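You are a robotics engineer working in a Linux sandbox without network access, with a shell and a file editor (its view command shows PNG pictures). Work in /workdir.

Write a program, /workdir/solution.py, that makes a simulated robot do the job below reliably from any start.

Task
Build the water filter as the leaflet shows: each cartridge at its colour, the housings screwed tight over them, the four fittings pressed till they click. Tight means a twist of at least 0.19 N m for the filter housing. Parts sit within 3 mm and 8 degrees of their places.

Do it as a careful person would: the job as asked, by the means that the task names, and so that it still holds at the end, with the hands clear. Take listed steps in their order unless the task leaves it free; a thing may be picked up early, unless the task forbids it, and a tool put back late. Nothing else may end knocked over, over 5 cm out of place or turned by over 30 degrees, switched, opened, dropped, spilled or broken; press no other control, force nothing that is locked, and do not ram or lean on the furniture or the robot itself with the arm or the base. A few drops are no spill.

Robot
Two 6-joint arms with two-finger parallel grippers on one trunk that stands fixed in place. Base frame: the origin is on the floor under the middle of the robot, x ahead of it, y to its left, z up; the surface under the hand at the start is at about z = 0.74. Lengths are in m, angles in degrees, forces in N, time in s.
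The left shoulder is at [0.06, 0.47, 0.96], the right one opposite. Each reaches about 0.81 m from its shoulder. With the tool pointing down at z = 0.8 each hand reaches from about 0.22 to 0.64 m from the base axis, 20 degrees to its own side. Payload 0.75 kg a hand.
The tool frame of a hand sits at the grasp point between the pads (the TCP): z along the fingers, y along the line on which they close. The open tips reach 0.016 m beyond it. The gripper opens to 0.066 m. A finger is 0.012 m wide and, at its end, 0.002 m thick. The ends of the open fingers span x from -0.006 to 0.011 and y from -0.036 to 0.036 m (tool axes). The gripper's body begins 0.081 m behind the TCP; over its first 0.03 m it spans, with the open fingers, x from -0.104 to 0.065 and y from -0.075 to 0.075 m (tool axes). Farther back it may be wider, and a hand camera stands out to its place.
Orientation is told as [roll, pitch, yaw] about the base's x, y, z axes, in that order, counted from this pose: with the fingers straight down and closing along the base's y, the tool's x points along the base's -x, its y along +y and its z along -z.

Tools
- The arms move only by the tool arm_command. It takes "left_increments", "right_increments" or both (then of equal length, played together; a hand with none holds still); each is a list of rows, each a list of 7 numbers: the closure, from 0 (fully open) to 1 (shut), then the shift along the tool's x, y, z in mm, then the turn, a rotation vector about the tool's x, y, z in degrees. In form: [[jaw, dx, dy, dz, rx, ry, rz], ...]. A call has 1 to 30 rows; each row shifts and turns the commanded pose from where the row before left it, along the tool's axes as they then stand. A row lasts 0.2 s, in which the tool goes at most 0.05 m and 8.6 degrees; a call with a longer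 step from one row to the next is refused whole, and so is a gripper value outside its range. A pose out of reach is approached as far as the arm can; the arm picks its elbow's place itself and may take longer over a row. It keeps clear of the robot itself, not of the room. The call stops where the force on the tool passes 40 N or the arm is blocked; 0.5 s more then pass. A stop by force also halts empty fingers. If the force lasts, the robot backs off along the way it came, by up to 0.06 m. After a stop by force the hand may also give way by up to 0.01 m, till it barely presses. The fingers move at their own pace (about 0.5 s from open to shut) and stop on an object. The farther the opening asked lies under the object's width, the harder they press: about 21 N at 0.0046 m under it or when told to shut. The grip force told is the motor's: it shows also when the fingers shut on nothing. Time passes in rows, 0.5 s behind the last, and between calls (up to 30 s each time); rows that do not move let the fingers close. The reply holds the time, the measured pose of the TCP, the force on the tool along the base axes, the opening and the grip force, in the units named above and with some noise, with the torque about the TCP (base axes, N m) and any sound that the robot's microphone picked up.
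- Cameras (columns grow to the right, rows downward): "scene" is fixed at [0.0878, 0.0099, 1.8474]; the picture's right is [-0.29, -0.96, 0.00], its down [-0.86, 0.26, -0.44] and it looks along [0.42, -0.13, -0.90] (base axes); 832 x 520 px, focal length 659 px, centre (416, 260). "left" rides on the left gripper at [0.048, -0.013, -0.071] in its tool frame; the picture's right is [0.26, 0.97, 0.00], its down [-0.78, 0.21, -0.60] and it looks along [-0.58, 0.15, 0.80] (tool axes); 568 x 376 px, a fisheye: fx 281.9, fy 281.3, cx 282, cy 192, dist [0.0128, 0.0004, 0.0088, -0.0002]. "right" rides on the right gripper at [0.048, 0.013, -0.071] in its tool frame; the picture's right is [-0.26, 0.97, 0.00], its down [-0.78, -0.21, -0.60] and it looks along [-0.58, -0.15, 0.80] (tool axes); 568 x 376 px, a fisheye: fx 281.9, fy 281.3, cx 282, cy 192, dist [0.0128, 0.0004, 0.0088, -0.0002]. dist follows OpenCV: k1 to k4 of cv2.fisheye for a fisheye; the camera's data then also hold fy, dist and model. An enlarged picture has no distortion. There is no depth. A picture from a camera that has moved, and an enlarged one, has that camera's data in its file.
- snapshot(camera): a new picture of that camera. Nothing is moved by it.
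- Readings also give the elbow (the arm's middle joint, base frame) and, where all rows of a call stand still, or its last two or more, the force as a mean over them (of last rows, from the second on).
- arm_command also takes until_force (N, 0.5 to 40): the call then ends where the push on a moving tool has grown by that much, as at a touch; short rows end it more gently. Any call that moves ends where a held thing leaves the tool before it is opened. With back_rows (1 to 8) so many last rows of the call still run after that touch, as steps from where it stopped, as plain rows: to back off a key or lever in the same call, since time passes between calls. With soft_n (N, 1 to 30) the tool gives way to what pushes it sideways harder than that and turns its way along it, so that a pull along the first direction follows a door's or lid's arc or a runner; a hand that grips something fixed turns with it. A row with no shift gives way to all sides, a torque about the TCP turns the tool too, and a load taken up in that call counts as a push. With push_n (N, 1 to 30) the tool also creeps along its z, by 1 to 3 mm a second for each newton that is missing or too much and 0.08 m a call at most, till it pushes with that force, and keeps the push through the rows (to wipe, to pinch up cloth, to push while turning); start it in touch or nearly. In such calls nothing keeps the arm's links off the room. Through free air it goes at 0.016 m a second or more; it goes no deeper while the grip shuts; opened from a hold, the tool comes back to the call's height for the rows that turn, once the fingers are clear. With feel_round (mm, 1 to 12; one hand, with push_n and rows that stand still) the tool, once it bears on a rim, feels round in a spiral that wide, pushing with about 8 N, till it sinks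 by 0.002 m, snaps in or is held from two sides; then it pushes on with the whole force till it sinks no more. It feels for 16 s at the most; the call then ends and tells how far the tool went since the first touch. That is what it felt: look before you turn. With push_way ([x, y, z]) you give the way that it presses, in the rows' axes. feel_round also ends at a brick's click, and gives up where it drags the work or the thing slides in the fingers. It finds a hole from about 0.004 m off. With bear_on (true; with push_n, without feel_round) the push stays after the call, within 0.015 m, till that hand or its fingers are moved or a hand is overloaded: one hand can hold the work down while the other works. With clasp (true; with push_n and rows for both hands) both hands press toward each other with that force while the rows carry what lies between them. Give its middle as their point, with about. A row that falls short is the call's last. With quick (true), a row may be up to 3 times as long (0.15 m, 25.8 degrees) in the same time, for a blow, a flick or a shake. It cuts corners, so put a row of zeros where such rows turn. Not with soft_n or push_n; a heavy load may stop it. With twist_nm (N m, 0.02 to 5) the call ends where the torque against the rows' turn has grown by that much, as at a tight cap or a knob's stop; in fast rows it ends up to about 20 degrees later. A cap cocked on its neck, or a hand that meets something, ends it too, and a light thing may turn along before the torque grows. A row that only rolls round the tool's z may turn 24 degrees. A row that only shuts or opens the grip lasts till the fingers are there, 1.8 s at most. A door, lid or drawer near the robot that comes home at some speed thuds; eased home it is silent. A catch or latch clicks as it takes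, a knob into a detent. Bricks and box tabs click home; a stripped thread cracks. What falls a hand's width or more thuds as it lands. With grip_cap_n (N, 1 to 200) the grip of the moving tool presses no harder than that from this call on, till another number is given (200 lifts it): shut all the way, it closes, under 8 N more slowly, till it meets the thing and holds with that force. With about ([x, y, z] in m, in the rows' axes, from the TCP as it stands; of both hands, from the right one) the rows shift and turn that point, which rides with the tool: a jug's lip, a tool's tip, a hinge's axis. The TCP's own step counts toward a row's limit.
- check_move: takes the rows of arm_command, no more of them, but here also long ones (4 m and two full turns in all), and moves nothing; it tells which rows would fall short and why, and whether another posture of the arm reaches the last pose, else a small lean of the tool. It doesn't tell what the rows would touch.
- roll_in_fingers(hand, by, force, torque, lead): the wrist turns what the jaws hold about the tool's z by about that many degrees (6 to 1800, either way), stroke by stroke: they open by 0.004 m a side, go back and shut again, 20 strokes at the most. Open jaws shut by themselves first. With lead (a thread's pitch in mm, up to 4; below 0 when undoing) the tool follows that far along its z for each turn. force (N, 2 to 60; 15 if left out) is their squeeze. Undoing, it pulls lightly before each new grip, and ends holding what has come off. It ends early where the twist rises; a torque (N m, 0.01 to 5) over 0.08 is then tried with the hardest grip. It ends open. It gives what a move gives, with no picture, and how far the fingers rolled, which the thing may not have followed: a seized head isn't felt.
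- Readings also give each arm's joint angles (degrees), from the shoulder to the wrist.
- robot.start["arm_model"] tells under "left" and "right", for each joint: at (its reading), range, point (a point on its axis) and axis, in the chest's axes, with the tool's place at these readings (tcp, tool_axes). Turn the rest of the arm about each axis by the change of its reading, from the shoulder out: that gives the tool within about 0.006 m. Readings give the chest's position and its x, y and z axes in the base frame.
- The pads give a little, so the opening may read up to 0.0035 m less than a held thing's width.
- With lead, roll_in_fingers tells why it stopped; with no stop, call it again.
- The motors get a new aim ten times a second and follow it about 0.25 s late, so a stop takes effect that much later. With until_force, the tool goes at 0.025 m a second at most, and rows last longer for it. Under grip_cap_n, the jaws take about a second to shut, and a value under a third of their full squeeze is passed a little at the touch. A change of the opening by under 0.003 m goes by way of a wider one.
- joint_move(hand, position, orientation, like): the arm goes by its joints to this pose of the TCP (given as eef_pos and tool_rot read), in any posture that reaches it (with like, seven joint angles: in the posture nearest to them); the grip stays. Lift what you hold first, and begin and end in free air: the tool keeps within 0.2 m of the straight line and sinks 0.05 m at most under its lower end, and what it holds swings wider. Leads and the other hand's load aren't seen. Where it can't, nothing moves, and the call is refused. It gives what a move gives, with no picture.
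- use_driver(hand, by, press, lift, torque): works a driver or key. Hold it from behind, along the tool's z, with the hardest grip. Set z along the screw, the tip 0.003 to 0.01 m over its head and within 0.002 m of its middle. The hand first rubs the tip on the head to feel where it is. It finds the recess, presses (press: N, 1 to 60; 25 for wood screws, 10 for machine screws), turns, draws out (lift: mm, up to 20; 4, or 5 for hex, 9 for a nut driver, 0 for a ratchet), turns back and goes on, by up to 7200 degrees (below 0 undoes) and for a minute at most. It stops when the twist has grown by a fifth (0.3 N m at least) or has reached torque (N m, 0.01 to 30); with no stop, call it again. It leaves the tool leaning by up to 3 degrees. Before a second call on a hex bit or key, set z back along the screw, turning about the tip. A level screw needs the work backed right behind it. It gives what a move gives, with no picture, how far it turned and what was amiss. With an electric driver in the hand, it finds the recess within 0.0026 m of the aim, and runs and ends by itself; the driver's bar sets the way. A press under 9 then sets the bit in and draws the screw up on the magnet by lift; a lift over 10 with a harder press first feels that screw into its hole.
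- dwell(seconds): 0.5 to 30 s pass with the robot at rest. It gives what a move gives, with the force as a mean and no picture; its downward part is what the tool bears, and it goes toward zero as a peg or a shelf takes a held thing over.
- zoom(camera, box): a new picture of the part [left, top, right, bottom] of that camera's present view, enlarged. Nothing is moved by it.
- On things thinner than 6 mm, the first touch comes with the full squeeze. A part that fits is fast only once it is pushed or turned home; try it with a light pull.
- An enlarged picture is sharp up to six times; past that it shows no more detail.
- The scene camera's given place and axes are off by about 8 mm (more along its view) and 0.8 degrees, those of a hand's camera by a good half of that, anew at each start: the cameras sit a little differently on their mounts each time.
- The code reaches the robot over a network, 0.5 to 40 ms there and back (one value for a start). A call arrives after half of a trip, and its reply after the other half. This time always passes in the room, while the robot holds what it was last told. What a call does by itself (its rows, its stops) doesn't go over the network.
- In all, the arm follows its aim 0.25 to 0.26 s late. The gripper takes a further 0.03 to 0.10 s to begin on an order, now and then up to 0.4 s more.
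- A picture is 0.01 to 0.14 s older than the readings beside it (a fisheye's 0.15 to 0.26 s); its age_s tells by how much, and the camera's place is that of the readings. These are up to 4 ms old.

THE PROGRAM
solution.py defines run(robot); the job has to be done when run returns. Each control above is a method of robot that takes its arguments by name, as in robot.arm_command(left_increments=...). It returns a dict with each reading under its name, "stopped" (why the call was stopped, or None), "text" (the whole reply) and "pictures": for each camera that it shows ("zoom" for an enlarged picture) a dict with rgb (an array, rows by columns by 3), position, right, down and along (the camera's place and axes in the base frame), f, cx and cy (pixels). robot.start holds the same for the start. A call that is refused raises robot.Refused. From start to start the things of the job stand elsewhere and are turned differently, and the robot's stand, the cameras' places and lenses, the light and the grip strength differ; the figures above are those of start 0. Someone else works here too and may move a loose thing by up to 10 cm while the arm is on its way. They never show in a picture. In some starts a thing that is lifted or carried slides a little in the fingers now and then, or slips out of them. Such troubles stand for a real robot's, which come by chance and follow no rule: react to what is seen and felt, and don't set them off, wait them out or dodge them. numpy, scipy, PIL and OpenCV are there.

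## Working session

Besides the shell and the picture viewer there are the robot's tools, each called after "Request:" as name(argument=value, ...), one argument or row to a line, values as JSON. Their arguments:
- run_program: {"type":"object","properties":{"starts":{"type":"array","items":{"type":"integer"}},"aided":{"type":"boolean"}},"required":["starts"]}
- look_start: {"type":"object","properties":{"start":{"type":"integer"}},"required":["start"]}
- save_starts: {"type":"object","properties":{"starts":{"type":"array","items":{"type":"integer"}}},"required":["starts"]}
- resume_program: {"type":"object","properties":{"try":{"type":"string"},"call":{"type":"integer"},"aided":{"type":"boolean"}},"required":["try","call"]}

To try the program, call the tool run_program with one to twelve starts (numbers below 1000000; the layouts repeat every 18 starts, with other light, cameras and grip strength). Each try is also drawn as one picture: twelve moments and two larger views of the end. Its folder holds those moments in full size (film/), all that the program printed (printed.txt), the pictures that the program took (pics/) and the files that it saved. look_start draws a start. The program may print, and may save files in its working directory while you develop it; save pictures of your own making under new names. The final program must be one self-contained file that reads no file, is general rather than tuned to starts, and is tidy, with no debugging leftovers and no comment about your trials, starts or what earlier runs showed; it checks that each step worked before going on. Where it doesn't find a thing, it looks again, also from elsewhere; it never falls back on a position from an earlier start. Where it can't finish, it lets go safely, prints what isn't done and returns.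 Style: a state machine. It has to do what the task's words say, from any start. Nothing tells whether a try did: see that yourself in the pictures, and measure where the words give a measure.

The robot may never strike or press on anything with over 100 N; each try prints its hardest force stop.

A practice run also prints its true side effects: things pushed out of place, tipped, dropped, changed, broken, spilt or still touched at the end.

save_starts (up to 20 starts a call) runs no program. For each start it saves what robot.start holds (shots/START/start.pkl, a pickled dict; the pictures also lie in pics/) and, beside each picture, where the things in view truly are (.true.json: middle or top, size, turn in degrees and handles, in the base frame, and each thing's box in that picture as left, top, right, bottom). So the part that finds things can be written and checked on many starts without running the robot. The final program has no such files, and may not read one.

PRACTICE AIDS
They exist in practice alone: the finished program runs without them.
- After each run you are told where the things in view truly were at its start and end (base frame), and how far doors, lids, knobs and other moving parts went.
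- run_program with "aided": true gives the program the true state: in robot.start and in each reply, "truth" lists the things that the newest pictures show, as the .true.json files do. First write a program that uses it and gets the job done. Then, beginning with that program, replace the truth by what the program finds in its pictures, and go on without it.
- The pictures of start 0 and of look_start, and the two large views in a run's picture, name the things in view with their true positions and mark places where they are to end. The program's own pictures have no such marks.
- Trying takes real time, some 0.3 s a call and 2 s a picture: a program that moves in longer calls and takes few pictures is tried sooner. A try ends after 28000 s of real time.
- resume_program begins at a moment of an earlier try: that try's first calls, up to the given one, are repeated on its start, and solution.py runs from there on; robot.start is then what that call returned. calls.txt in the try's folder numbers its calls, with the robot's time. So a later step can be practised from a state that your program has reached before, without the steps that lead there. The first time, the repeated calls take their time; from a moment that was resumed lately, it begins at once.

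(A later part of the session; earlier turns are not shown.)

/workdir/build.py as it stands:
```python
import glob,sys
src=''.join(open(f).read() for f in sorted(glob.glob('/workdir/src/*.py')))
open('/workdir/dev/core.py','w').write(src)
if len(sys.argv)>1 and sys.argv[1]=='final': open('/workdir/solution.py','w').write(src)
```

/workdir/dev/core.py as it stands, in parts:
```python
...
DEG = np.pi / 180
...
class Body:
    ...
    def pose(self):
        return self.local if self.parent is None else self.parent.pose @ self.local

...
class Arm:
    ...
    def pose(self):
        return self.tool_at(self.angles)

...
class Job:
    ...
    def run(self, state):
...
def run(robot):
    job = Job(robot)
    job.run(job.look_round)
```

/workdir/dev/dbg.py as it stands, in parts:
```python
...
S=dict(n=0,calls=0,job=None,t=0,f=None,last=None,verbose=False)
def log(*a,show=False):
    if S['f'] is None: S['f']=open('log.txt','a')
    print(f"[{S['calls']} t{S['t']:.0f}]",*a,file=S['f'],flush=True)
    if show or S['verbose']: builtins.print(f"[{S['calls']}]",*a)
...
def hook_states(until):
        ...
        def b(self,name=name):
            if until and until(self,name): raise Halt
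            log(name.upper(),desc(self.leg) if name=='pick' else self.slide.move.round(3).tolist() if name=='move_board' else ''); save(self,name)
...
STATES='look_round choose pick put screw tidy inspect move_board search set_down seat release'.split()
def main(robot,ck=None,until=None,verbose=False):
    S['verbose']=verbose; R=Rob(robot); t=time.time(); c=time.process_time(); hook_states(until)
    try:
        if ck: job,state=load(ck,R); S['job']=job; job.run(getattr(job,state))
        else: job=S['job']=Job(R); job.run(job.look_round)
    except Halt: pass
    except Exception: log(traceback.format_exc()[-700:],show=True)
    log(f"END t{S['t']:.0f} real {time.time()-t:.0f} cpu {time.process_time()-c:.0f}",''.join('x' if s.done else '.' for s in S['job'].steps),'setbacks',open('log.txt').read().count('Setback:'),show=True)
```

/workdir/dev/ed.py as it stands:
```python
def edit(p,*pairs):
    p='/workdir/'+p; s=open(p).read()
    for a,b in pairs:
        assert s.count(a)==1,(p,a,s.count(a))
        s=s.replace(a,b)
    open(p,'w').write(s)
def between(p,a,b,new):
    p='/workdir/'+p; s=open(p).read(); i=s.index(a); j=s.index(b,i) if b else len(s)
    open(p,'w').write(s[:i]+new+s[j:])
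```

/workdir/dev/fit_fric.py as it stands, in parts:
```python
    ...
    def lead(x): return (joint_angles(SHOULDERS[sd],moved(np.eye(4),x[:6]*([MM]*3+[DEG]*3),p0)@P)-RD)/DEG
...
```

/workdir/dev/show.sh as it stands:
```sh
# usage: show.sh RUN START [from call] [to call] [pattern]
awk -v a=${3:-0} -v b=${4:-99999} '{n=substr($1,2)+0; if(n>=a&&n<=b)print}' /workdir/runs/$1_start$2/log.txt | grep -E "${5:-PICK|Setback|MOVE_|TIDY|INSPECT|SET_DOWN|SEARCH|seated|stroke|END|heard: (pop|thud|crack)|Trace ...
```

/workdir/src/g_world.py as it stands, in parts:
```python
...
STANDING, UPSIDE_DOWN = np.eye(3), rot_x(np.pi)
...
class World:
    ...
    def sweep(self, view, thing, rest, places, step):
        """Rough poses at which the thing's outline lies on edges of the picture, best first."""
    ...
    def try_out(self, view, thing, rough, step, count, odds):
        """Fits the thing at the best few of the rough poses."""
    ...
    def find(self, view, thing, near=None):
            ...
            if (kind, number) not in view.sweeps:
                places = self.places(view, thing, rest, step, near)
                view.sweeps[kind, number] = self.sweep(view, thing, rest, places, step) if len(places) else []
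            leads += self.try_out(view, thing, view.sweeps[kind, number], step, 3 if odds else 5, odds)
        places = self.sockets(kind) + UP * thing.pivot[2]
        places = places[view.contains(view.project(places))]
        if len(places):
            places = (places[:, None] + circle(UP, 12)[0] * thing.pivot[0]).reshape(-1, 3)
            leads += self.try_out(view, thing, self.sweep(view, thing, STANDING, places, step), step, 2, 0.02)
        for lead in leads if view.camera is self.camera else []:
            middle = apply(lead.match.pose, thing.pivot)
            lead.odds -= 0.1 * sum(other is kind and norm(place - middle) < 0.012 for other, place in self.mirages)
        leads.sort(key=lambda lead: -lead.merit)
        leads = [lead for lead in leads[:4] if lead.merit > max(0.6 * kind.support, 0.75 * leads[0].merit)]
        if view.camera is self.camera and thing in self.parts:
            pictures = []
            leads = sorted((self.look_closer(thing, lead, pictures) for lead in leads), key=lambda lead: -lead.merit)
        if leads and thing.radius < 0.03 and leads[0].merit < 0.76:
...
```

```bash
cd /workdir/dev; python3 - <<'E'
from ed import edit
edit('dev/dbg.py',("def main(robot,ck=None,until=None,verbose=False):","def main(robot,ck=None,until=None,verbose=False,then=None):"),
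("    except Halt: pass\n","    except Halt:\n        S['free']=True\n        try:\n            if then: S['job'].run(getattr(S['job'],then))\n        except Exception: log(traceback.format_exc()[-700:],show=True)\n"),
("if until and until(self,name): raise Halt","if until and not S.get('free') and until(self,name): raise Halt"))
edit('src/g_world.py',("""            leads += self.try_out(view, thing, self.sweep(view, thing, STANDING, places, step), step, 2, 0.02)
""","""            seated = self.try_out(view, thing, self.sweep(view, thing, STANDING, places, step), step, 2, 0.0)
            leads += [lead for lead in seated if lead.match.pose[2, 2] > np.cos(9 * DEG)]
"""))
E
cd ..; python3 build.py; cd dev; (V=1 timeout 500 python3 fake.py 0 > /tmp/a.txt 2>&1 & timeout 500 python3 fake.py 2 > /tmp/b.txt 2>&1; wait); tail -3 /tmp/a.txt; cat /tmp/b.txt | cut -c1-300
```

```text
inlet elbow 83 [ 1.76 10.28  7.31  0.59 -0.14 -0.04]
spout 75 [ 1.75 10.3   7.35  0.59 -0.13 -0.02]
0 26s z17 87 93 99 87 86 72 77 72 72 81 84 83 75 3 []
2 23s z20 85 87 100 93 90 67 69 67 67 93 86 79 83 3 []
```

Request:
run_program(
  starts=[3,5,6,7,9,12,13,14],
  aided=true,
)

```text
start 3: the program ran to its end; ended at 246 s after 134 calls; force stops 0; side effects: none; picture: runs/021_start3/film.png
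truly, at the start (base frame, m): filter base middle [0.593, -0.02, 0.777], turned -24.0 degrees; sediment cartridge middle [0.424, 0.171, 0.795], turned -77.0 degrees; carbon cartridge middle [0.549, 0.201, 0.795], turned -70.0 degrees; fine cartridge middle [0.626, 0.185, 0.795], turned -81.0 degrees; filter housing middle [0.47, -0.27, 0.804], turned -90.0 degrees; filter housing middle [0.53, -0.35, 0.804], turned -90.0 degrees; filter housing middle [0.638, -0.186, 0.804], turned -116.0 degrees; vent stopper middle [0.29, -0.075, 0.754], turned -67.0 degrees; tap knob middle [0.342, -0.07, 0.758], turned -157.0 degrees; inlet elbow middle [0.301, -0.143, 0.753], turned 173.0 degrees; spout middle [0.547, -0.279, 0.759], turned 21.0 degrees; folded teal t-shirt middle [0.423, -0.508, 0.771], turned -89.0 degrees; folded teal t-shirt middle [0.417, -0.502, 0.75], turned -91.0 degrees; water filter parts board middle [0.48, -0.07, 0.752], turned -90.0 degrees; yellow t-shirt middle [0.644, -0.495, 0.769], its own corners (two of the hem, then the upper outer ends) [[0.692, -0.515, 0.742], [0.626, -0.509, 0.741], [0.558, -0.515, 0.741], [0.709, -0.457, 0.741]], the middle of its top edge [0.589, -0.48, 0.762], 20% lying open; red long-sleeved top middle [0.55, 0.348, 0.768], its own corners (two of the hem, then the upper outer ends) [[0.563, 0.264, 0.744], [0.519, 0.273, 0.741], [0.477, 0.352, 0.755], [0.548, 0.408, 0.755]], the middle of its top edge [0.469, 0.369, 0.753], 15% lying open
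truly, at the end (base frame, m): filter base middle [0.489, -0.02, 0.777], turned -24.0 degrees; sediment cartridge middle [0.32, 0.171, 0.795], turned -78.0 degrees; carbon cartridge middle [0.446, 0.201, 0.795], turned -70.0 degrees; fine cartridge middle [0.523, 0.184, 0.795], turned -81.0 degrees; filter housing middle [0.406, -0.14, 0.804], turned -91.0 degrees; filter housing middle [0.424, -0.35, 0.804], turned -90.0 degrees; filter housing middle [0.533, -0.187, 0.804], turned -117.0 degrees; vent stopper middle [0.272, 0.195, 0.766], turned -66.0 degrees; tap knob middle [0.237, -0.069, 0.758], turned -158.0 degrees; inlet elbow middle [0.305, -0.134, 0.757], turned -60.0 degrees; spout middle [0.442, -0.279, 0.759], turned 21.0 degrees
[134] Not done: sediment cartridge, carbon cartridge, fine cartridge, housing, housing, housing, vent stopper, tap knob, inlet elbow, spout, putting the board back.
[134] END t244 real 719 cpu 77 .......... setbacks 0

start 5: the program ran to its end; ended at 230 s after 135 calls; force stops 0; side effects: none; picture: runs/021_start5/film.png
truly, at the start (base frame, m): filter base middle [0.488, -0.068, 0.778], turned 169.0 degrees; sediment cartridge middle [0.558, 0.14, 0.795], turned 21.0 degrees; carbon cartridge middle [0.58, 0.205, 0.795], turned -90.0 degrees; fine cartridge middle [0.652, 0.072, 0.795], turned 13.0 degrees; filter housing middle [0.492, -0.322, 0.804], turned 114.0 degrees; filter housing middle [0.58, -0.35, 0.804], turned -90.0 degrees; filter housing middle [0.688, -0.24, 0.804], turned -165.0 degrees; vent stopper middle [0.364, 0.089, 0.763], turned -45.0 degrees; tap knob middle [0.737, -0.312, 0.749], turned -15.0 degrees; inlet elbow middle [0.463, 0.244, 0.757], turned -82.0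 degrees; spout middle [0.578, -0.292, 0.759], turned 7.0 degrees; folded teal t-shirt middle [0.473, -0.508, 0.771], turned -89.0 degrees; folded teal t-shirt middle [0.467, -0.502, 0.75], turned -91.0 degrees; water filter parts board middle [0.53, -0.07, 0.752], turned -90.0 degrees; yellow t-shirt middle [0.694, -0.495, 0.769], its own corners (two of the hem, then the upper outer ends) [[0.742, -0.515, 0.742], [0.676, -0.509, 0.741], [0.608, -0.515, 0.741], [0.759, -0.457, 0.741]], the middle of its top edge [0.639, -0.48, 0.762], 20% lying open
truly, at the end (base frame, m): filter base middle [0.484, -0.069, 0.778], turned 169.0 degrees; sediment cartridge middle [0.556, 0.138, 0.795], turned 21.0 degrees; carbon cartridge middle [0.579, 0.203, 0.795], turned -91.0 degrees; fine cartridge middle [0.65, 0.07, 0.795], turned 12.0 degrees; filter housing middle [0.488, -0.323, 0.804], turned 115.0 degrees; filter housing middle [0.576, -0.351, 0.804], turned -90.0 degrees; filter housing middle [0.684, -0.242, 0.804], turned -164.0 degrees; vent stopper middle [0.361, 0.088, 0.763], turned -45.0 degrees; tap knob middle [0.737, -0.312, 0.749], turned -15.0 degrees; inlet elbow middle [0.462, 0.242, 0.757], turned -84.0 degrees; spout middle [0.574, -0.293, 0.759], turned 7.0 degrees
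[135] Not done: sediment cartridge, carbon cartridge, fine cartridge, housing, housing, housing, vent stopper, tap knob, inlet elbow, spout.
[135] END t230 real 785 cpu 47 .......... setbacks 0

start 6: the program ran to its end; ended at 125 s after 64 calls; force stops 0; side effects: none; picture: runs/021_start6/film.png
truly, at the start (base frame, m): filter base middle [0.536, -0.116, 0.777], turned -171.0 degrees; sediment cartridge middle [0.371, 0.071, 0.795], turned -21.0 degrees; carbon cartridge middle [0.458, 0.094, 0.795], turned 51.0 degrees; fine cartridge middle [0.594, 0.064, 0.795], turned -146.0 degrees; filter housing middle [0.436, -0.328, 0.804], turned 138.0 degrees; filter housing middle [0.48, -0.45, 0.804], turned -90.0 degrees; filter housing middle [0.68, -0.366, 0.768], turned -85.0 degrees; vent stopper middle [0.51, 0.13, 0.763], turned 45.0 degrees; tap knob middle [0.345, -0.143, 0.758], turned -2.0 degrees; inlet elbow middle [0.262, -0.041, 0.754], turned -169.0 degrees; spout middle [0.34, -0.259, 0.759], turned -100.0 degrees; water filter parts board middle [0.43, -0.17, 0.752], turned -90.0 degrees; folded teal t-shirt middle [0.373, -0.608, 0.771], turned -89.0 degrees; folded teal t-shirt middle [0.367, -0.602, 0.75], turned -91.0 degrees; yellow t-shirt middle [0.594, -0.595, 0.769], its own corners (two of the hem, then the upper outer ends) [[0.642, -0.615, 0.742], [0.576, -0.609, 0.741], [0.508, -0.615, 0.741], [0.659, -0.557, 0.741]], the middle of its top edge [0.539, -0.58, 0.762], 20% lying open; red long-sleeved top middle [0.5, 0.248, 0.768], its own corners (two of the hem, then the upper outer ends) [[0.513, 0.164, 0.744], [0.469, 0.173, 0.741], [0.427, 0.252, 0.755], [0.498, 0.308, 0.755]], the middle of its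 top edge [0.419, 0.269, 0.753], 15% lying open
truly, at the end (base frame, m): filter base middle [0.536, -0.116, 0.777], turned -171.0 degrees; sediment cartridge middle [0.417, 0.004, 0.795], turned -21.0 degrees; carbon cartridge middle [0.458, 0.094, 0.795], turned 51.0 degrees; fine cartridge middle [0.594, 0.064, 0.795], turned -146.0 degrees; filter housing middle [0.436, -0.328, 0.804], turned 138.0 degrees; filter housing middle [0.48, -0.45, 0.804], turned -90.0 degrees; filter housing middle [0.68, -0.366, 0.768], turned -85.0 degrees; vent stopper middle [0.51, 0.13, 0.763], turned 45.0 degrees; tap knob middle [0.345, -0.143, 0.758], turned -2.0 degrees; inlet elbow middle [0.262, -0.041, 0.754], turned -170.0 degrees; spout middle [0.34, -0.259, 0.759], turned -100.0 degrees; folded teal t-shirt middle [0.373, -0.608, 0.771], turned -89.0 degrees; folded teal t-shirt middle [0.367, -0.602, 0.75], turned -91.0 degrees
[64] Not done: sediment cartridge, carbon cartridge, fine cartridge, housing, housing, housing, vent stopper, tap knob, inlet elbow, spout.
[64] END t111 real 360 cpu 57 .......... setbacks 0

start 7: the program ran to its end; ended at 245 s after 123 calls; force stops 0; side effects: none; picture: runs/021_start7/film.png
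truly, at the start (base frame, m): filter base middle [0.595, -0.083, 0.777], turned -20.0 degrees; sediment cartridge middle [0.437, 0.173, 0.795], turned -161.0 degrees; carbon cartridge middle [0.517, 0.189, 0.795], turned -136.0 degrees; fine cartridge middle [0.59, 0.071, 0.795], turned 105.0 degrees; filter housing middle [0.476, -0.23, 0.804], turned 3.0 degrees; filter housing middle [0.53, -0.35, 0.804], turned -90.0 degrees; filter housing middle [0.572, -0.265, 0.804], turned 96.0 degrees; vent stopper middle [0.394, -0.185, 0.763], turned -88.0 degrees; tap knob middle [0.722, -0.236, 0.749], turned -101.0 degrees; inlet elbow middle [0.416, 0.078, 0.757], turned -26.0 degrees; spout middle [0.306, -0.306, 0.756], turned -11.0 degrees; folded teal t-shirt middle [0.423, -0.508, 0.771], turned -89.0 degrees; folded teal t-shirt middle [0.416, -0.503, 0.75], turned -91.0 degrees; yellow t-shirt middle [0.643, -0.495, 0.769], its own corners (two of the hem, then the upper outer ends) [[0.692, -0.515, 0.742], [0.626, -0.51, 0.741], [0.558, -0.515, 0.741], [0.709, -0.457, 0.741]], the middle of its top edge [0.589, -0.48, 0.762], 20% lying open; water filter parts board middle [0.48, -0.07, 0.752], turned -90.0 degrees
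truly, at the end (base frame, m): filter base middle [0.592, -0.083, 0.777], turned -20.0 degrees; sediment cartridge middle [0.434, 0.173, 0.795], turned -161.0 degrees; carbon cartridge middle [0.514, 0.189, 0.795], turned -136.0 degrees; fine cartridge middle [0.587, 0.071, 0.795], turned 105.0 degrees; filter housing middle [0.473, -0.23, 0.804], turned 3.0 degrees; filter housing middle [0.527, -0.35, 0.804], turned -90.0 degrees; filter housing middle [0.569, -0.265, 0.804], turned 96.0 degrees; vent stopper middle [0.391, -0.185, 0.763], turned -88.0 degrees; tap knob middle [0.722, -0.236, 0.749], turned -101.0 degrees; inlet elbow middle [0.413, 0.078, 0.757], turned -26.0 degrees; spout middle [0.382, -0.025, 0.759], turned 109.0 degrees
[123] Not done: sediment cartridge, carbon cartridge, fine cartridge, housing, housing, housing, vent stopper, tap knob, inlet elbow, spout.
[123] END t245 real 716 cpu 72 .......... setbacks 1

start 9: the program ran to its end; ended at 185 s after 103 calls; force stops 0; side effects: wf sediment is still touched; picture: runs/021_start9/film.png
truly, at the start (base frame, m): filter base middle [0.591, -0.086, 0.776], turned 176.0 degrees; sediment cartridge middle [0.377, 0.034, 0.795], turned -51.0 degrees; carbon cartridge middle [0.523, 0.12, 0.795], turned -174.0 degrees; fine cartridge middle [0.579, 0.041, 0.795], turned -179.0 degrees; filter housing middle [0.487, -0.261, 0.804], turned -42.0 degrees; filter housing middle [0.515, -0.397, 0.804], turned -90.0 degrees; filter housing middle [0.616, -0.273, 0.804], turned 122.0 degrees; vent stopper middle [0.474, 0.166, 0.763], turned 111.0 degrees; tap knob middle [0.585, -0.393, 0.758], turned 36.0 degrees; inlet elbow middle [0.39, -0.079, 0.757], turned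 124.0 degrees; spout middle [0.366, -0.388, 0.759], turned 44.0 degrees; water filter parts board middle [0.465, -0.117, 0.752], turned -90.0 degrees; folded teal t-shirt middle [0.423, -0.558, 0.771], turned -89.0 degrees; folded teal t-shirt middle [0.417, -0.552, 0.75], turned -91.0 degrees; yellow t-shirt middle [0.644, -0.545, 0.769], its own corners (two of the hem, then the upper outer ends) [[0.692, -0.565, 0.742], [0.626, -0.559, 0.741], [0.558, -0.565, 0.741], [0.709, -0.507, 0.741]], the middle of its top edge [0.589, -0.53, 0.762], 20% lying open
truly, at the end (base frame, m): filter base middle [0.585, -0.084, 0.776], turned 175.0 degrees; sediment cartridge middle [0.094, 0.079, 0.159], turned -171.0 degrees; carbon cartridge middle [0.519, 0.122, 0.795], turned -174.0 degrees; fine cartridge middle [0.574, 0.043, 0.795], turned -179.0 degrees; filter housing middle [0.48, -0.258, 0.804], turned -42.0 degrees; filter housing middle [0.507, -0.395, 0.804], turned -90.0 degrees; filter housing middle [0.609, -0.271, 0.804], turned 121.0 degrees; vent stopper middle [0.47, 0.169, 0.763], turned 110.0 degrees; tap knob middle [0.577, -0.391, 0.758], turned 35.0 degrees; inlet elbow middle [0.385, -0.076, 0.757], turned 123.0 degrees; spout middle [0.358, -0.384, 0.759], turned 44.0 degrees
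[103] Not done: sediment cartridge, carbon cartridge, fine cartridge, housing, housing, housing, vent stopper, tap knob, inlet elbow, spout.
[103] END t185 real 605 cpu 46 .......... setbacks 0

start 12: the program ran to its end; ended at 67 s after 37 calls; force stops 0; side effects: none; picture: runs/021_start12/film.png
truly, at the start (base frame, m): filter base middle [0.447, -0.155, 0.778], turned 15.0 degrees; sediment cartridge middle [0.426, 0.076, 0.795], turned 95.0 degrees; carbon cartridge middle [0.553, 0.167, 0.795], turned -33.0 degrees; fine cartridge middle [0.59, 0.033, 0.795], turned 141.0 degrees; filter housing middle [0.44, -0.3, 0.804], turned -123.0 degrees; filter housing middle [0.53, -0.4, 0.804], turned -90.0 degrees; filter housing middle [0.622, -0.339, 0.804], turned 148.0 degrees; vent stopper middle [0.401, 0.217, 0.754], turned 50.0 degrees; tap knob middle [0.635, -0.144, 0.758], turned 88.0 degrees; inlet elbow middle [0.318, 0.118, 0.756], turned -60.0 degrees; spout middle [0.631, -0.212, 0.759], turned -97.0 degrees; water filter parts board middle [0.48, -0.12, 0.752], turned -90.0 degrees; folded teal t-shirt middle [0.423, -0.558, 0.771], turned -89.0 degrees; folded teal t-shirt middle [0.416, -0.553, 0.75], turned -91.0 degrees; red long-sleeved top middle [0.55, 0.298, 0.768], its own corners (two of the hem, then the upper outer ends) [[0.563, 0.214, 0.744], [0.519, 0.223, 0.741], [0.477, 0.302, 0.755], [0.548, 0.358, 0.755]], the middle of its top edge [0.469, 0.319, 0.753], 15% lying open
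truly, at the end (base frame, m): filter base middle [0.447, -0.155, 0.778], turned 15.0 degrees; sediment cartridge middle [0.426, 0.076, 0.795], turned 95.0 degrees; carbon cartridge middle [0.553, 0.167, 0.795], turned -33.0 degrees; fine cartridge middle [0.59, 0.033, 0.795], turned 141.0 degrees; filter housing middle [0.44, -0.3, 0.804], turned -123.0 degrees; filter housing middle [0.53, -0.4, 0.804], turned -90.0 degrees; filter housing middle [0.622, -0.339, 0.804], turned 148.0 degrees; vent stopper middle [0.401, 0.217, 0.754], turned 50.0 degrees; tap knob middle [0.635, -0.144, 0.758], turned 88.0 degrees; inlet elbow middle [0.318, 0.118, 0.756], turned -60.0 degrees; spout middle [0.631, -0.212, 0.759], turned -97.0 degrees
[37] Not done: sediment cartridge, carbon cartridge, fine cartridge, housing, housing, housing, vent stopper, tap knob, inlet elbow, spout.
[37] END t67 real 213 cpu 36 .......... setbacks 0

start 13: the program ran to its end; ended at 139 s after 76 calls; force stops 0; side effects: none; picture: runs/021_start13/film.png
truly, at the start (base frame, m): filter base middle [0.531, -0.057, 0.778], turned 173.0 degrees; sediment cartridge middle [0.435, 0.126, 0.795], turned -105.0 degrees; carbon cartridge middle [0.53, 0.155, 0.795], turned -90.0 degrees; fine cartridge middle [0.622, 0.112, 0.795], turned -21.0 degrees; filter housing middle [0.473, -0.292, 0.804], turned 100.0 degrees; filter housing middle [0.495, -0.4, 0.804], turned 20.0 degrees; filter housing middle [0.588, -0.291, 0.804], turned 65.0 degrees; vent stopper middle [0.396, 0.182, 0.763], turned 121.0 degrees; tap knob middle [0.431, -0.202, 0.758], turned -158.0 degrees; inlet elbow middle [0.52, 0.086, 0.757], turned 91.0 degrees; spout middle [0.358,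 -0.07, 0.759], turned -111.0 degrees; water filter parts board middle [0.48, -0.12, 0.752], turned -90.0 degrees; folded teal t-shirt middle [0.423, -0.558, 0.771], turned -89.0 degrees; folded teal t-shirt middle [0.416, -0.553, 0.75], turned -91.0 degrees
truly, at the end (base frame, m): filter base middle [0.505, -0.057, 0.778], turned 172.0 degrees; sediment cartridge middle [0.409, 0.126, 0.795], turned -105.0 degrees; carbon cartridge middle [0.505, 0.155, 0.795], turned -90.0 degrees; fine cartridge middle [0.596, 0.111, 0.795], turned -21.0 degrees; filter housing middle [0.445, -0.292, 0.804], turned 99.0 degrees; filter housing middle [0.467, -0.4, 0.804], turned 20.0 degrees; filter housing middle [0.56, -0.292, 0.804], turned 65.0 degrees; vent stopper middle [0.371, 0.182, 0.763], turned 121.0 degrees; tap knob middle [0.404, -0.202, 0.758], turned -158.0 degrees; inlet elbow middle [0.494, 0.086, 0.757], turned 91.0 degrees; spout middle [0.331, -0.069, 0.759], turned -111.0 degrees
[76] Not done: sediment cartridge, carbon cartridge, fine cartridge, housing, housing, housing, vent stopper, tap knob, inlet elbow, spout.
[76] END t137 real 448 cpu 45 .......... setbacks 0

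start 14: the program ran to its end; ended at 218 s after 122 calls; force stops 0; side effects: none; picture: runs/021_start14/film.png
truly, at the start (base frame, m): filter base middle [0.575, -0.07, 0.778], turned -90.0 degrees; sediment cartridge middle [0.5, 0.099, 0.795], turned -20.0 degrees; carbon cartridge middle [0.537, 0.217, 0.795], turned 118.0 degrees; fine cartridge middle [0.685, 0.166, 0.795], turned -144.0 degrees; filter housing middle [0.503, -0.325, 0.804], turned -112.0 degrees; filter housing middle [0.639, -0.346, 0.804], turned -69.0 degrees; filter housing middle [0.694, -0.22, 0.804], turned 87.0 degrees; vent stopper middle [0.46, -0.134, 0.763], turned 17.0 degrees; tap knob middle [0.336, -0.085, 0.749], turned -95.0 degrees; inlet elbow middle [0.388, 0.059, 0.757], turned -9.0 degrees; spout middle [0.4, -0.057, 0.759], turned 91.0 degrees; water filter parts board middle [0.53, -0.07, 0.752], turned -90.0 degrees; red long-sleeved top middle [0.6, 0.348, 0.768], its own corners (two of the hem, then the upper outer ends) [[0.613, 0.264, 0.744], [0.569, 0.273, 0.741], [0.527, 0.352, 0.755], [0.598, 0.408, 0.755]], the middle of its top edge [0.519, 0.369, 0.753], 15% lying open
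truly, at the end (base frame, m): filter base middle [0.574, -0.07, 0.778], turned -90.0 degrees; sediment cartridge middle [0.498, 0.099, 0.795], turned -19.0 degrees; carbon cartridge middle [0.534, 0.217, 0.795], turned 118.0 degrees; fine cartridge middle [0.682, 0.167, 0.795], turned -143.0 degrees; filter housing middle [0.503, -0.325, 0.804], turned -112.0 degrees; filter housing middle [0.639, -0.345, 0.804], turned -68.0 degrees; filter housing middle [0.693, -0.219, 0.804], turned 87.0 degrees; vent stopper middle [0.459, -0.134, 0.763], turned 18.0 degrees; tap knob middle [0.418, -0.182, 0.758], turned -50.0 degrees; inlet elbow middle [0.385, 0.059, 0.757], turned -9.0 degrees; spout middle [0.398, -0.058, 0.759], turned 92.0 degrees
[122] Not done: sediment cartridge, carbon cartridge, fine cartridge, housing, housing, housing, vent stopper, tap knob, inlet elbow, spout.
[122] END t218 real 663 cpu 56 .......... setbacks 0
```

```bash
cd /workdir
W=200 sh dev/show.sh 021 9 0 999 "." | grep -v "line z" | sed -n 1,90p
```

```text
[0 t0] LOOK_ROUND 
[2 t7] go right [-72 -18 102 0 96 0] err [ 2.1 -0.3 0.8] [0.2 0.1 0.2]
[4 t15] go left [ 72 -18 102 0 96 0] err [0.5 0.9 0.5] [-0.4 -0.1 -0.2]
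[8 t15] see#1 board True sup 0.90 n 680 st 1.6 [5.8 7.5 9.3] [-1. 0.4 -0.2]
[8 t15] see#2 filter base True sup 0.93 n 493 st 0.7 [ 2.8 12. 0.8] [0.2 0.3 0. ]
[8 t15] see#3 leaflet True sup 0.99 n 274 st 1.6 [1.4 5.9 0.6] [ 0.2 1.2 -0.4]
[9 t15] see#4 fine cartridge True sup 0.89 n 278 st 2.0 [ 0.4 -0.3 0.6] [-0.1 0.3 -0. ]
[10 t15] see#5 carbon cartridge True sup 0.85 n 286 st 2.2 [-0.7 1.8 0.7] [-0.2 0.2 -0. ]
[15 t15] see#6 housing True sup 0.78 n 480 st 2.7 [-3.1 -0.3 7.8] [-0.5 -0.7 0. ]
[17 t15] see#7 housing True sup 0.72 n 479 st 2.7 [ 1.3 -2. 1.1] [-0.1 -0.3 0. ]
[18 t15] see#8 housing True sup 0.71 n 487 st 3.0 [-3.3 0.8 0.9] [-0.2 -0.4 0. ]
[19 t15] see#9 vent stopper True sup 0.87 n 84 st 0.7 [ 2. 2.7 -0. ] [-0.3 0.4 0. ]
[20 t15] see#10 tap knob True sup 0.89 n 70 st 0.3 [1.1 0.9 0. ] [-0.2 -0. 0. ]
[21 t15] see#11 inlet elbow True sup 0.86 n 126 st 1.2 [-1.1 -1.2 -0.1] [ 2.8 2.5 11.1]
[22 t15] see#12 spout True sup 0.74 n 261 st 1.1 [-1.1 3. -0.9] [-0.9 -2.9 12.3]
[22 t15] survey boa(463,-106,749;0) bas(588,-76,782;0) lea(862,-107,872;1) car(577,52,795;0) car(522,131,795;0) car?(0,0,46;0) hou(613,-264,805;0) hou(510,-387,805;0) hou(483,-251,805;0) sto(473,178,7
[22 t15] SEARCH 
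[24 t50] go right [ 22 52 43 34 73 105] err [-0.3 2.2 -1.7] [-0.1 0.2 0.1]
[25 t50] see#13 fingers True sup 0.89 n 297 st 1.6 [-2.4 2.5 -2.3] [ 0.1 -0.2 -0. ]
[26 t50] see#14 filter base True sup 0.89 n 581 st 1.8 [ -0.7 -15.2 -9.8] [-2.9 0.6 1.2]
[27 t55] go right [38 43 56 -3 64 9] err [-0.1 -0.8 0.9] [-0.2 -0. 0. ]
[28 t55] see#15 fingers True sup 0.96 n 308 st 0.6 [-0. -0. 0.1] [0. 0. 0.1]
[29 t55] see#16 filter base True sup 0.87 n 673 st 1.5 [-1.2 1.9 1.2] [ 0.4 -0.3 0.4]
[30 t60] go right [ 48 39 67 -32 53 -117] err [-0.4 -0.4 0.9] [-0.1 0.1 0.1]
[31 t60] see#17 fingers True sup 0.94 n 308 st 0.5 [0. 0. 0.] [-0. -0. -0.]
[32 t60] see#18 filter base True sup 0.84 n 710 st 2.0 [1.5 1.2 1.5] [ 0.1 -0.3 0. ]
[32 t60] stroke None
[32 t60] stroke ('right', 30, 90)
[32 t60] stroke ('right', 22, 160)
[32 t60] stroke ('right', 62, 10)
[32 t60] stroke ('right', 30, 120)
[32 t60] stroke ('right', 0, 320)
[32 t60] stroke ('right', 30, 65)
[32 t60] stroke ('right', 30, 145)
[32 t60] stroke ('right', 0, 320)
[32 t60] stroke ('right', 30, 100)
[32 t60] stroke ('right', 0, 320)
[32 t60] stroke ('right', 0, 320)
[32 t60] nearer ([-0.093, -0.001, 0.0], [], np.float64(3.6))
[32 t60] MOVE_BOARD [-0.093, -0.001, 0.0]
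[34 t73] go right [-72 -18 102 0 96 0] err [ 0.7 1. -0.9] [0.1 0.4 0.1]
[37 t82] go left [-41 50 51 -15 47 26] err [-2.9 -0.1 -2.4] [ 0.4 0.3 -0.1]
[38 t82] see#19 fingers True sup 0.96 n 309 st 1.1 [-2.4 -0.5 -0. ] [-0.2 0.1 0.1]
[39 t82] see#20 filter base True sup 0.85 n 684 st 1.2 [ 1.6 -9.8 1.9] [-1.1 -0.3 -0.6]
[40 t84] go left [-52 53 45 17 50 -29] err [-1. 0.4 -1.4] [ 0.2 0.1 -0.1]
[41 t84] see#21 fingers True sup 0.95 n 300 st 0.4 [-0. -0. -0.] [-0. 0. 0.]
[42 t84] see#22 filter base True sup 0.84 n 641 st 1.0 [ 0.4 -0.1 0.4] [ 0. 0.1 -0. ]
[43 t87] go left [-59 33 90 66 24 -83] err [-0.4 0.8 -1.4] [ 0.2 0.1 -0.2]
[44 t87] see#23 fingers True sup 0.95 n 300 st 0.5 [ 0. -0. -0.] [-0. -0. 0.]
[45 t87] see#24 filter base True sup 0.78 n 908 st 1.2 [ 0.1 -0.3 0.2] [0.2 0.1 0. ]
[48 t96] go right [ 27 14 123 0 42 -153] err [-1.8 -1. -1.4] [-0. 0.4 -0.3]
[49 t96] see#25 board True sup 0.98 n 325 st 0.6 [ 0.8 -0.5 -0.1] [-0. 0. 0.]
[53 t100] grip 0 gap 0.0511 33.0 F [-2.9, -0.4, 1.9]
[54 t104] !! heard: thud 
[54 t104] go left [-52 38 81 0 61 38] err [-1.9 -0.2 -1.3] [0. 0. 0.2]
[55 t104] see#26 board True sup 0.82 n 101 st 1.3 [-1.1 -0.8 1. ] [-0. 0.2 -0.1]
[58 t108] grip 0 gap 0.0376 33.4 F [0.2, -1.1, 9.6]
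[59 t113] both True (array([ 264.5, -318.5, 768.5]), array([ 8.8, 2. , -10.1]), 0.0511) (array([271.1, 80.8, 770.2]), array([ 8.6, -7. , -2.1]), 0.0376)
[60 t114] push [0. 0. 0.1] F [-0.2, -3.3, -16.0] 
[61 t114] push [0. 0. 0.1] F [1.3, 1.2, -6.9] 
[62 t115] grip 0.065 gap 0.0653 0.1 F [-1.3, -1.1, -3.6]
[64 t118] grip 0.0515 gap 0.0516 0.0 F [1.0, 0.2, -3.4]
[66 t120] see#27 board True sup 0.97 n 306 st 1.0 [ 0.1 -0.8 -0.2] [-0.1 0.1 -0.5]
[67 t120] see#28 board True sup 0.88 n 99 st 1.4 [-0.3 -0.4 0.1] [ 0.1 0.2 -0.3]
[67 t120] LOOK_ROUND 
[69 t128] go right [-72 -18 102 0 96 0] err [-0.6 -0.9 -2.5] [ 0. 0.3 -0.3]
[70 t134] go left [ 72 -18 102 0 96 0] err [-1. -1.2 -1.9] [-0.7 -0.1 -0.2]
[76 t134] survey boa(376,-114,749;0) bas(501,-83,782;1) lea(865,-110,872;1) car(490,44,795;1) car(435,123,795;0) car?(0,0,46;0) hou(526,-271,805;0) hou(424,-395,805;0) hou(396,-259,805;0) sto(386,170,
[76 t134] SEARCH 
[76 t134] stroke ('right', 30, 100)
[76 t134] stroke ('right', 14, 175)
[76 t134] stroke ('right', 0, 320)
[76 t134] nearer None
[76 t134] TIDY 
[77 t134] see#29 board True sup 0.93 n 346 st 0.6 [-0.3 -0.2 -0.2] [-0. 0. -0.]
[80 t145] go right [ 36 3 140 0 37 -143] err [-0.4 -1.7 0.6] [-0.2 0.3 -0.3]
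[81 t145] see#30 board True sup 0.97 n 325 st 0.9 [ 0.4 -0.6 -0.5] [-0. 0. 0.1]
[84 t150] grip 0 gap 0.0509 33.2 F [1.2, -2.0, 7.8]
[86 t156] go left [-61 30 96 0 55 29] err [ 1.1 0.4 -0.6] [ 0.3 -0. -0.1]
[87 t156] see#31 board True sup 0.85 n 101 st 1.1 [-1. -0.6 -0. ] [-0.1 0.1 -0.1]
[90 t160] grip 0 gap 0.0373 32.6 F [1.5, -0.2, 6.8]
[91 t165] both True (array([ 350.7, -315.2, 769.7]), array([-12.6, -5.7, 9.6]), 0.0509) (array([355.7, 83.8, 768.5]), array([-11.4, 9.7, 3.7]), 0.0377)
[92 t166] push [0. 0. 0.1] F [-1.0, 0.2, -4.1] 
[93 t166] push [0. 0. 0.1] F [-3.2, 2.7, -11.0] 
[94 t167] grip 0.065 gap 0.0652 0.1 F [2.0, 0.7, -2.4]
[96 t170] grip 0.0515 gap 0.0516 0.1 F [3.4, -3.5, -3.4]
[98 t171] see#32 board True sup 0.98 n 320 st 0.5 [0.4 0.4 0. ] [-0. -0. 0.2]
[99 t171] see#33 board True sup 0.83 n 102 st 0.3 [-0.4 0.1 -0. ] [-0. 0. 0.1]
[99 t171] TIDY 
[101 t180] go right [-72 -18 102 0 96 0] err [-2.1 -0.2 -0.8] [0. 0.1 0.1]
```

View /workdir/runs/021_start9/film.png

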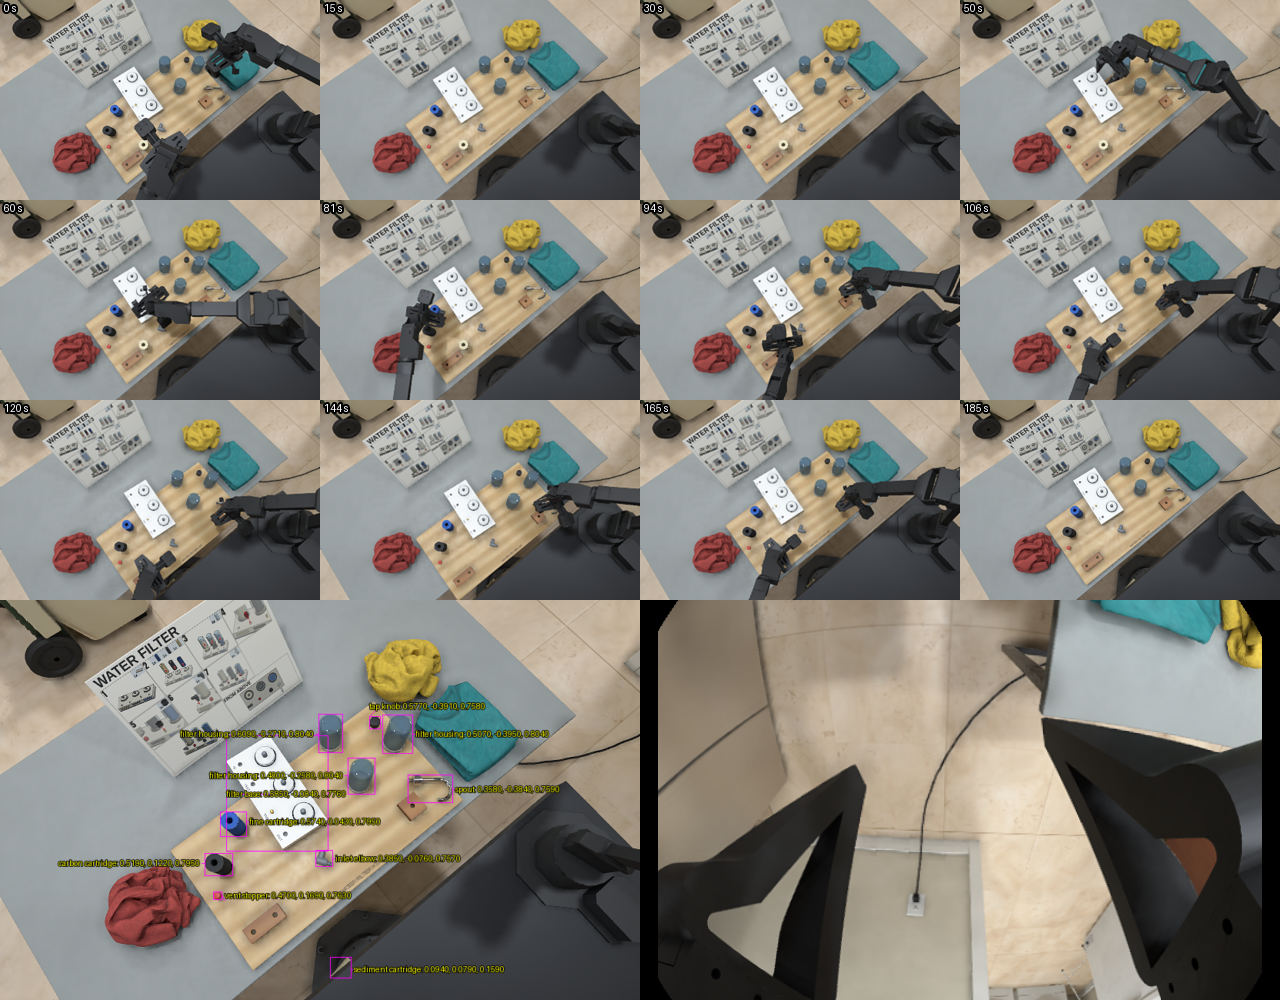

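```bash
cd /workdir; ls runs/021_start9/pics | head -20; cat runs/021_start9/pics/$(ls runs/021_start9/pics | grep zoom.json | head -1); echo; cat dev/data.py | head -50; for s in 3 5 6 7 12 13 14; do W=420 sh dev/show.sh 021 $s 0 30 survey; done
```

```text
000_left.json
000_left.png
000_right.json
000_right.png
000_scene.json
000_scene.png
007_zoom.json
007_zoom.png
008_zoom.json
008_zoom.png
009_zoom.json
009_zoom.png
010_zoom.json
010_zoom.png
011_zoom.json
011_zoom.png
013_zoom.json
013_zoom.png
014_zoom.json
014_zoom.png
{"position": [0.2877, 0.0066, 1.7496], "right": [-0.6241, -0.7814, 0.0], "down": [-0.7543, 0.6024, -0.2612], "along": [0.2041, -0.163, -0.9653], "f": 1084.1, "cx": 832.0, "cy": 520.0, "age_s": 0.056}
import pickle,cv2,glob,numpy as np
def unpack(c):
    c=dict(c)
    if c['rgb'].ndim<3: c['rgb']=cv2.imdecode(c['rgb'],1)
    return c
def load(s):
    f=sorted(glob.glob(f'/workdir/runs/*_start{s}/data.pkl'))[-1]
    d=pickle.load(open(f,'rb'))
    d['scene']=unpack(d['scene']); d['zooms']=[(t,unpack(c)) for t,c in d['zooms']]; d['tiles']=[unpack(c) for c in d['tiles']]
    d['fingers']=[(h,g,P,unpack(c)) for h,g,P,c in d['fingers']]
    return d
def avail(): return sorted({int(f.split('_start')[1].split('/')[0]) for f in glob.glob('/workdir/runs/*_start*/data.pkl')})
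def grid(ims,cols,out='/workdir/pics/a.png',scale=1):
    ims=[cv2.resize(i,None,fx=scale,fy=scale,interpolation=cv2.INTER_AREA) if scale!=1 else i for i in ims]
    h=max(i.shape[0] for i in ims); w=max(i.shape[1] for i in ims)
    W=np.zeros((h*((len(ims)+cols-1)//cols),w*cols,3),np.uint8)
    for k,i in enumerate(ims): W[(k//cols)*h:(k//cols)*h+i.shape[0],(k%cols)*w:(k%cols)*w+i.shape[1]]=i
    cv2.imwrite(out,W[...,::-1])
from kin import rz,proj,D
def ortho(c,ctr,yaw,z,half,ppm,hy=None):
    hy=hy or half
    g=(np.arange(int(half*2*ppm*1000))-half*ppm*1000)/ppm/1000; k=(np.arange(int(hy*2*ppm*1000))-hy*ppm*1000)/ppm/1000
    U,V=np.meshgrid(g,-k); R=rz(yaw*D)
    P=np.stack([U,V,0*U],-1)@R.T+[ctr[0],ctr[1],z]
    x=proj(c,P).astype(np.float32)
    return cv2.remap(c['rgb'],x[...,0],x[...,1],cv2.INTER_CUBIC)
def mosaic(d):
    t=d['tiles']; c=dict(t[0]); c['rgb']=np.hstack([np.vstack([t[0]['rgb'],t[1]['rgb']]),np.vstack([t[2]['rgb'],t[3]['rgb']])]); return c
def truth(s):
    import json
    t=json.load(open(f'/workdir/shots/{s%18}/pics/000_scene.true.json')); return t if isinstance(t,list) else t['things']
[21 t14] survey boa(483,-79,749;0) bas(596,-28,782;0) lea(868,-90,868;0) car(629,176,795;0) car(552,192,795;0) car(427,163,795;1) hou(641,-196,805;0) hou(532,-360,805;0) hou(472,-280,805;0) sto(292,-84,759;0) kno(344,-79,759;0) elb(300,-147,752;90) spo(552,-293,761;90) yaw -24
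[22 t14] survey boa(532,-71,749;0) bas(491,-69,782;0) lea(886,-142,870;2) car(653,72,795;1) car(581,205,795;1) car(561,140,795;2) hou(691,-241,805;0) hou(583,-351,805;0) hou(495,-323,805;0) sto(366,88,768;1) kno(740,-312,750;0) elb(460,239,757;90) spo(581,-297,760;98) yaw 169
[20 t15] survey boa(425,-160,749;0) bas(530,-106,781;1) lea(826,-162,871;2) car(588,74,795;0) car(452,104,795;0) car(365,80,795;0) hou(474,-444,812;0) hou(431,-318,805;1) hou(674,-356,768;90) sto(504,140,768;0) kno(339,-133,759;0) elb(255,-31,760;32) spo(327,-253,762;97) yaw -171
[21 t14] survey boa(483,-69,749;0) bas(597,-83,782;0) lea(871,-155,867;3) car(594,71,795;0) car(522,190,795;1) car(442,176,795;2) hou(573,-265,805;0) hou(530,-350,805;0) hou(478,-230,805;1) sto(395,-183,768;0) kno(723,-237,750;0) elb(421,74,758;90) spo(302,-302,765;108) yaw -21
[24 t14] survey boa(480,-133,749;0) bas(446,-167,783;0) lea(840,-48,872;1) car(593,18,795;0) car(558,153,795;0) car?(0,0,46;0) hou(618,-355,805;0) hou(436,-313,805;0) hou(525,-415,805;0) sto(407,206,759;0) kno(635,-159,759;4) elb(319,103,757;90) spo(621,-227,759;87) yaw 14
[22 t14] survey boa(477,-107,749;0) bas(529,-45,783;1) lea(835,-58,874;1) car(624,123,795;0) car(533,168,795;1) car(437,141,795;1) hou(583,-281,805;0) hou(467,-280,805;0) hou(487,-389,805;0) sto(398,197,768;0) kno(426,-189,759;0) elb(525,103,758;89) spo(345,-54,759;97) yaw 172
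[21 t15] survey boa(529,-71,749;0) bas(574,-70,783;0) lea(913,39,869;3) car(683,167,795;1) car(534,216,795;1) car(498,100,795;2) hou(693,-220,813;0) hou(504,-327,805;1) hou(641,-347,805;0) sto(459,-135,768;0) kno(335,-87,750;0) elb(389,53,758;90) spo(405,-58,761;92) yaw -90
```

```bash
cd /workdir; for s in 3 6 7 13; do echo == $s; W=170 sh dev/show.sh 021 $s 0 999 "PICK|Setback|MOVE_|TIDY|nearer|both|heard|lower|RELEASE"; done
```

```text
== 3
[33 t64] nearer ([-0.11, 0.0, 0.0], ['housing', 'vent stopper', 'inlet elbow'], np.float64(7.4))
[33 t64] PICK housing right w54 0>0 table c2.1
[45 t89] lower -> 0.3 off [0.5 0.2 0.3]
[45 t89] RELEASE 
[50 t94] nearer ([-0.11, 0.0, 0.0], ['vent stopper', 'inlet elbow'], np.float64(6.4))
[50 t94] PICK vent stopper left w16 12>12 board c3.0
[81 t152] lower -> 0.0 off [ 1.2 -0. 0. ]
[81 t152] RELEASE 
[87 t160] nearer ([-0.109, 0.0, 0.0], ['inlet elbow'], np.float64(5.3))
[87 t160] PICK inlet elbow right w39 8>24 table c33.6
[100 t191] lower -> -1.2 off [-0.6 1.2 1.1]
[100 t191] RELEASE 
[105 t196] nearer ([-0.11, 0.0, 0.0], [], np.float64(4.2))
[105 t196] MOVE_BOARD [-0.11, 0.0, 0.0]
[118 t227] both True (array([ 275.6, -276. , 767.6]), array([ 8.7, 4. , -6.9]), 0.0511) (array([270.9, 124.4, 769.4]), array([ 8. , -9.3, -4.8]), 0.0374)
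[133 t244] nearer None
[133 t244] TIDY 
== 6
[31 t58] nearer ([-0.061, 0.0, -0.0], ['sediment cartridge', 'inlet elbow'], np.float64(5.8))
[31 t58] PICK sediment cartridge left w39 12>12 table c2.0
[56 t99] lower -> 1.2 off [ 1.3 -1.4 1.2]
[56 t99] RELEASE 
[63 t111] nearer ([-0.064, 0.0, -0.0], ['inlet elbow'], np.float64(4.9))
[63 t111] nearer None
[63 t111] TIDY 
== 7
[32 t60] nearer ([-0.11, 0.001, 0.0], ['spout'], np.float64(4.6))
[32 t60] PICK spout right w25 5>7 table c32.2
[34 t79] Setback: the spout needs another grasp.
[35 t79] nearer ([-0.11, 0.0, 0.0], ['spout'], np.float64(4.6))
[35 t79] PICK spout right w25 12>16 table c32.7
[47 t111] lower -> -0.5 off [-0.2 0.4 1.2]
[47 t111] RELEASE 
[52 t116] nearer ([-0.11, 0.0, 0.0], [], np.float64(3.6))
[52 t116] MOVE_BOARD [-0.11, 0.0, 0.0]
[80 t172] both True (array([ 267.9, -273.9, 770. ]), array([8.7, 1.8, 0. ]), 0.0512) (array([270.1, 124.1, 770.3]), array([ 8.8, -5.2, -4.7]), 0.0373)
[96 t194] nearer None
[96 t194] TIDY 
[111 t224] both True (array([ 369.9, -275.5, 770.5]), array([-10.4, -4.2, 6. ]), 0.0513) (array([373. , 123.7, 770.3]), array([-10.3, 8.1, 4.9]), 0.0379)
[119 t230] TIDY 
== 13
[33 t62] nearer ([-0.03, 0.0, 0.0], [], np.float64(3.2))
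[33 t62] MOVE_BOARD [-0.03, 0.0, 0.0]
[60 t118] both True (array([ 348.9, -329.8, 767. ]), array([ 9.8, 4. , -6.6]), 0.0512) (array([350.4, 75. , 769.6]), array([ 7.4, -7.5, 0.1]), 0.0374)
[75 t137] nearer None
[75 t137] TIDY 
```

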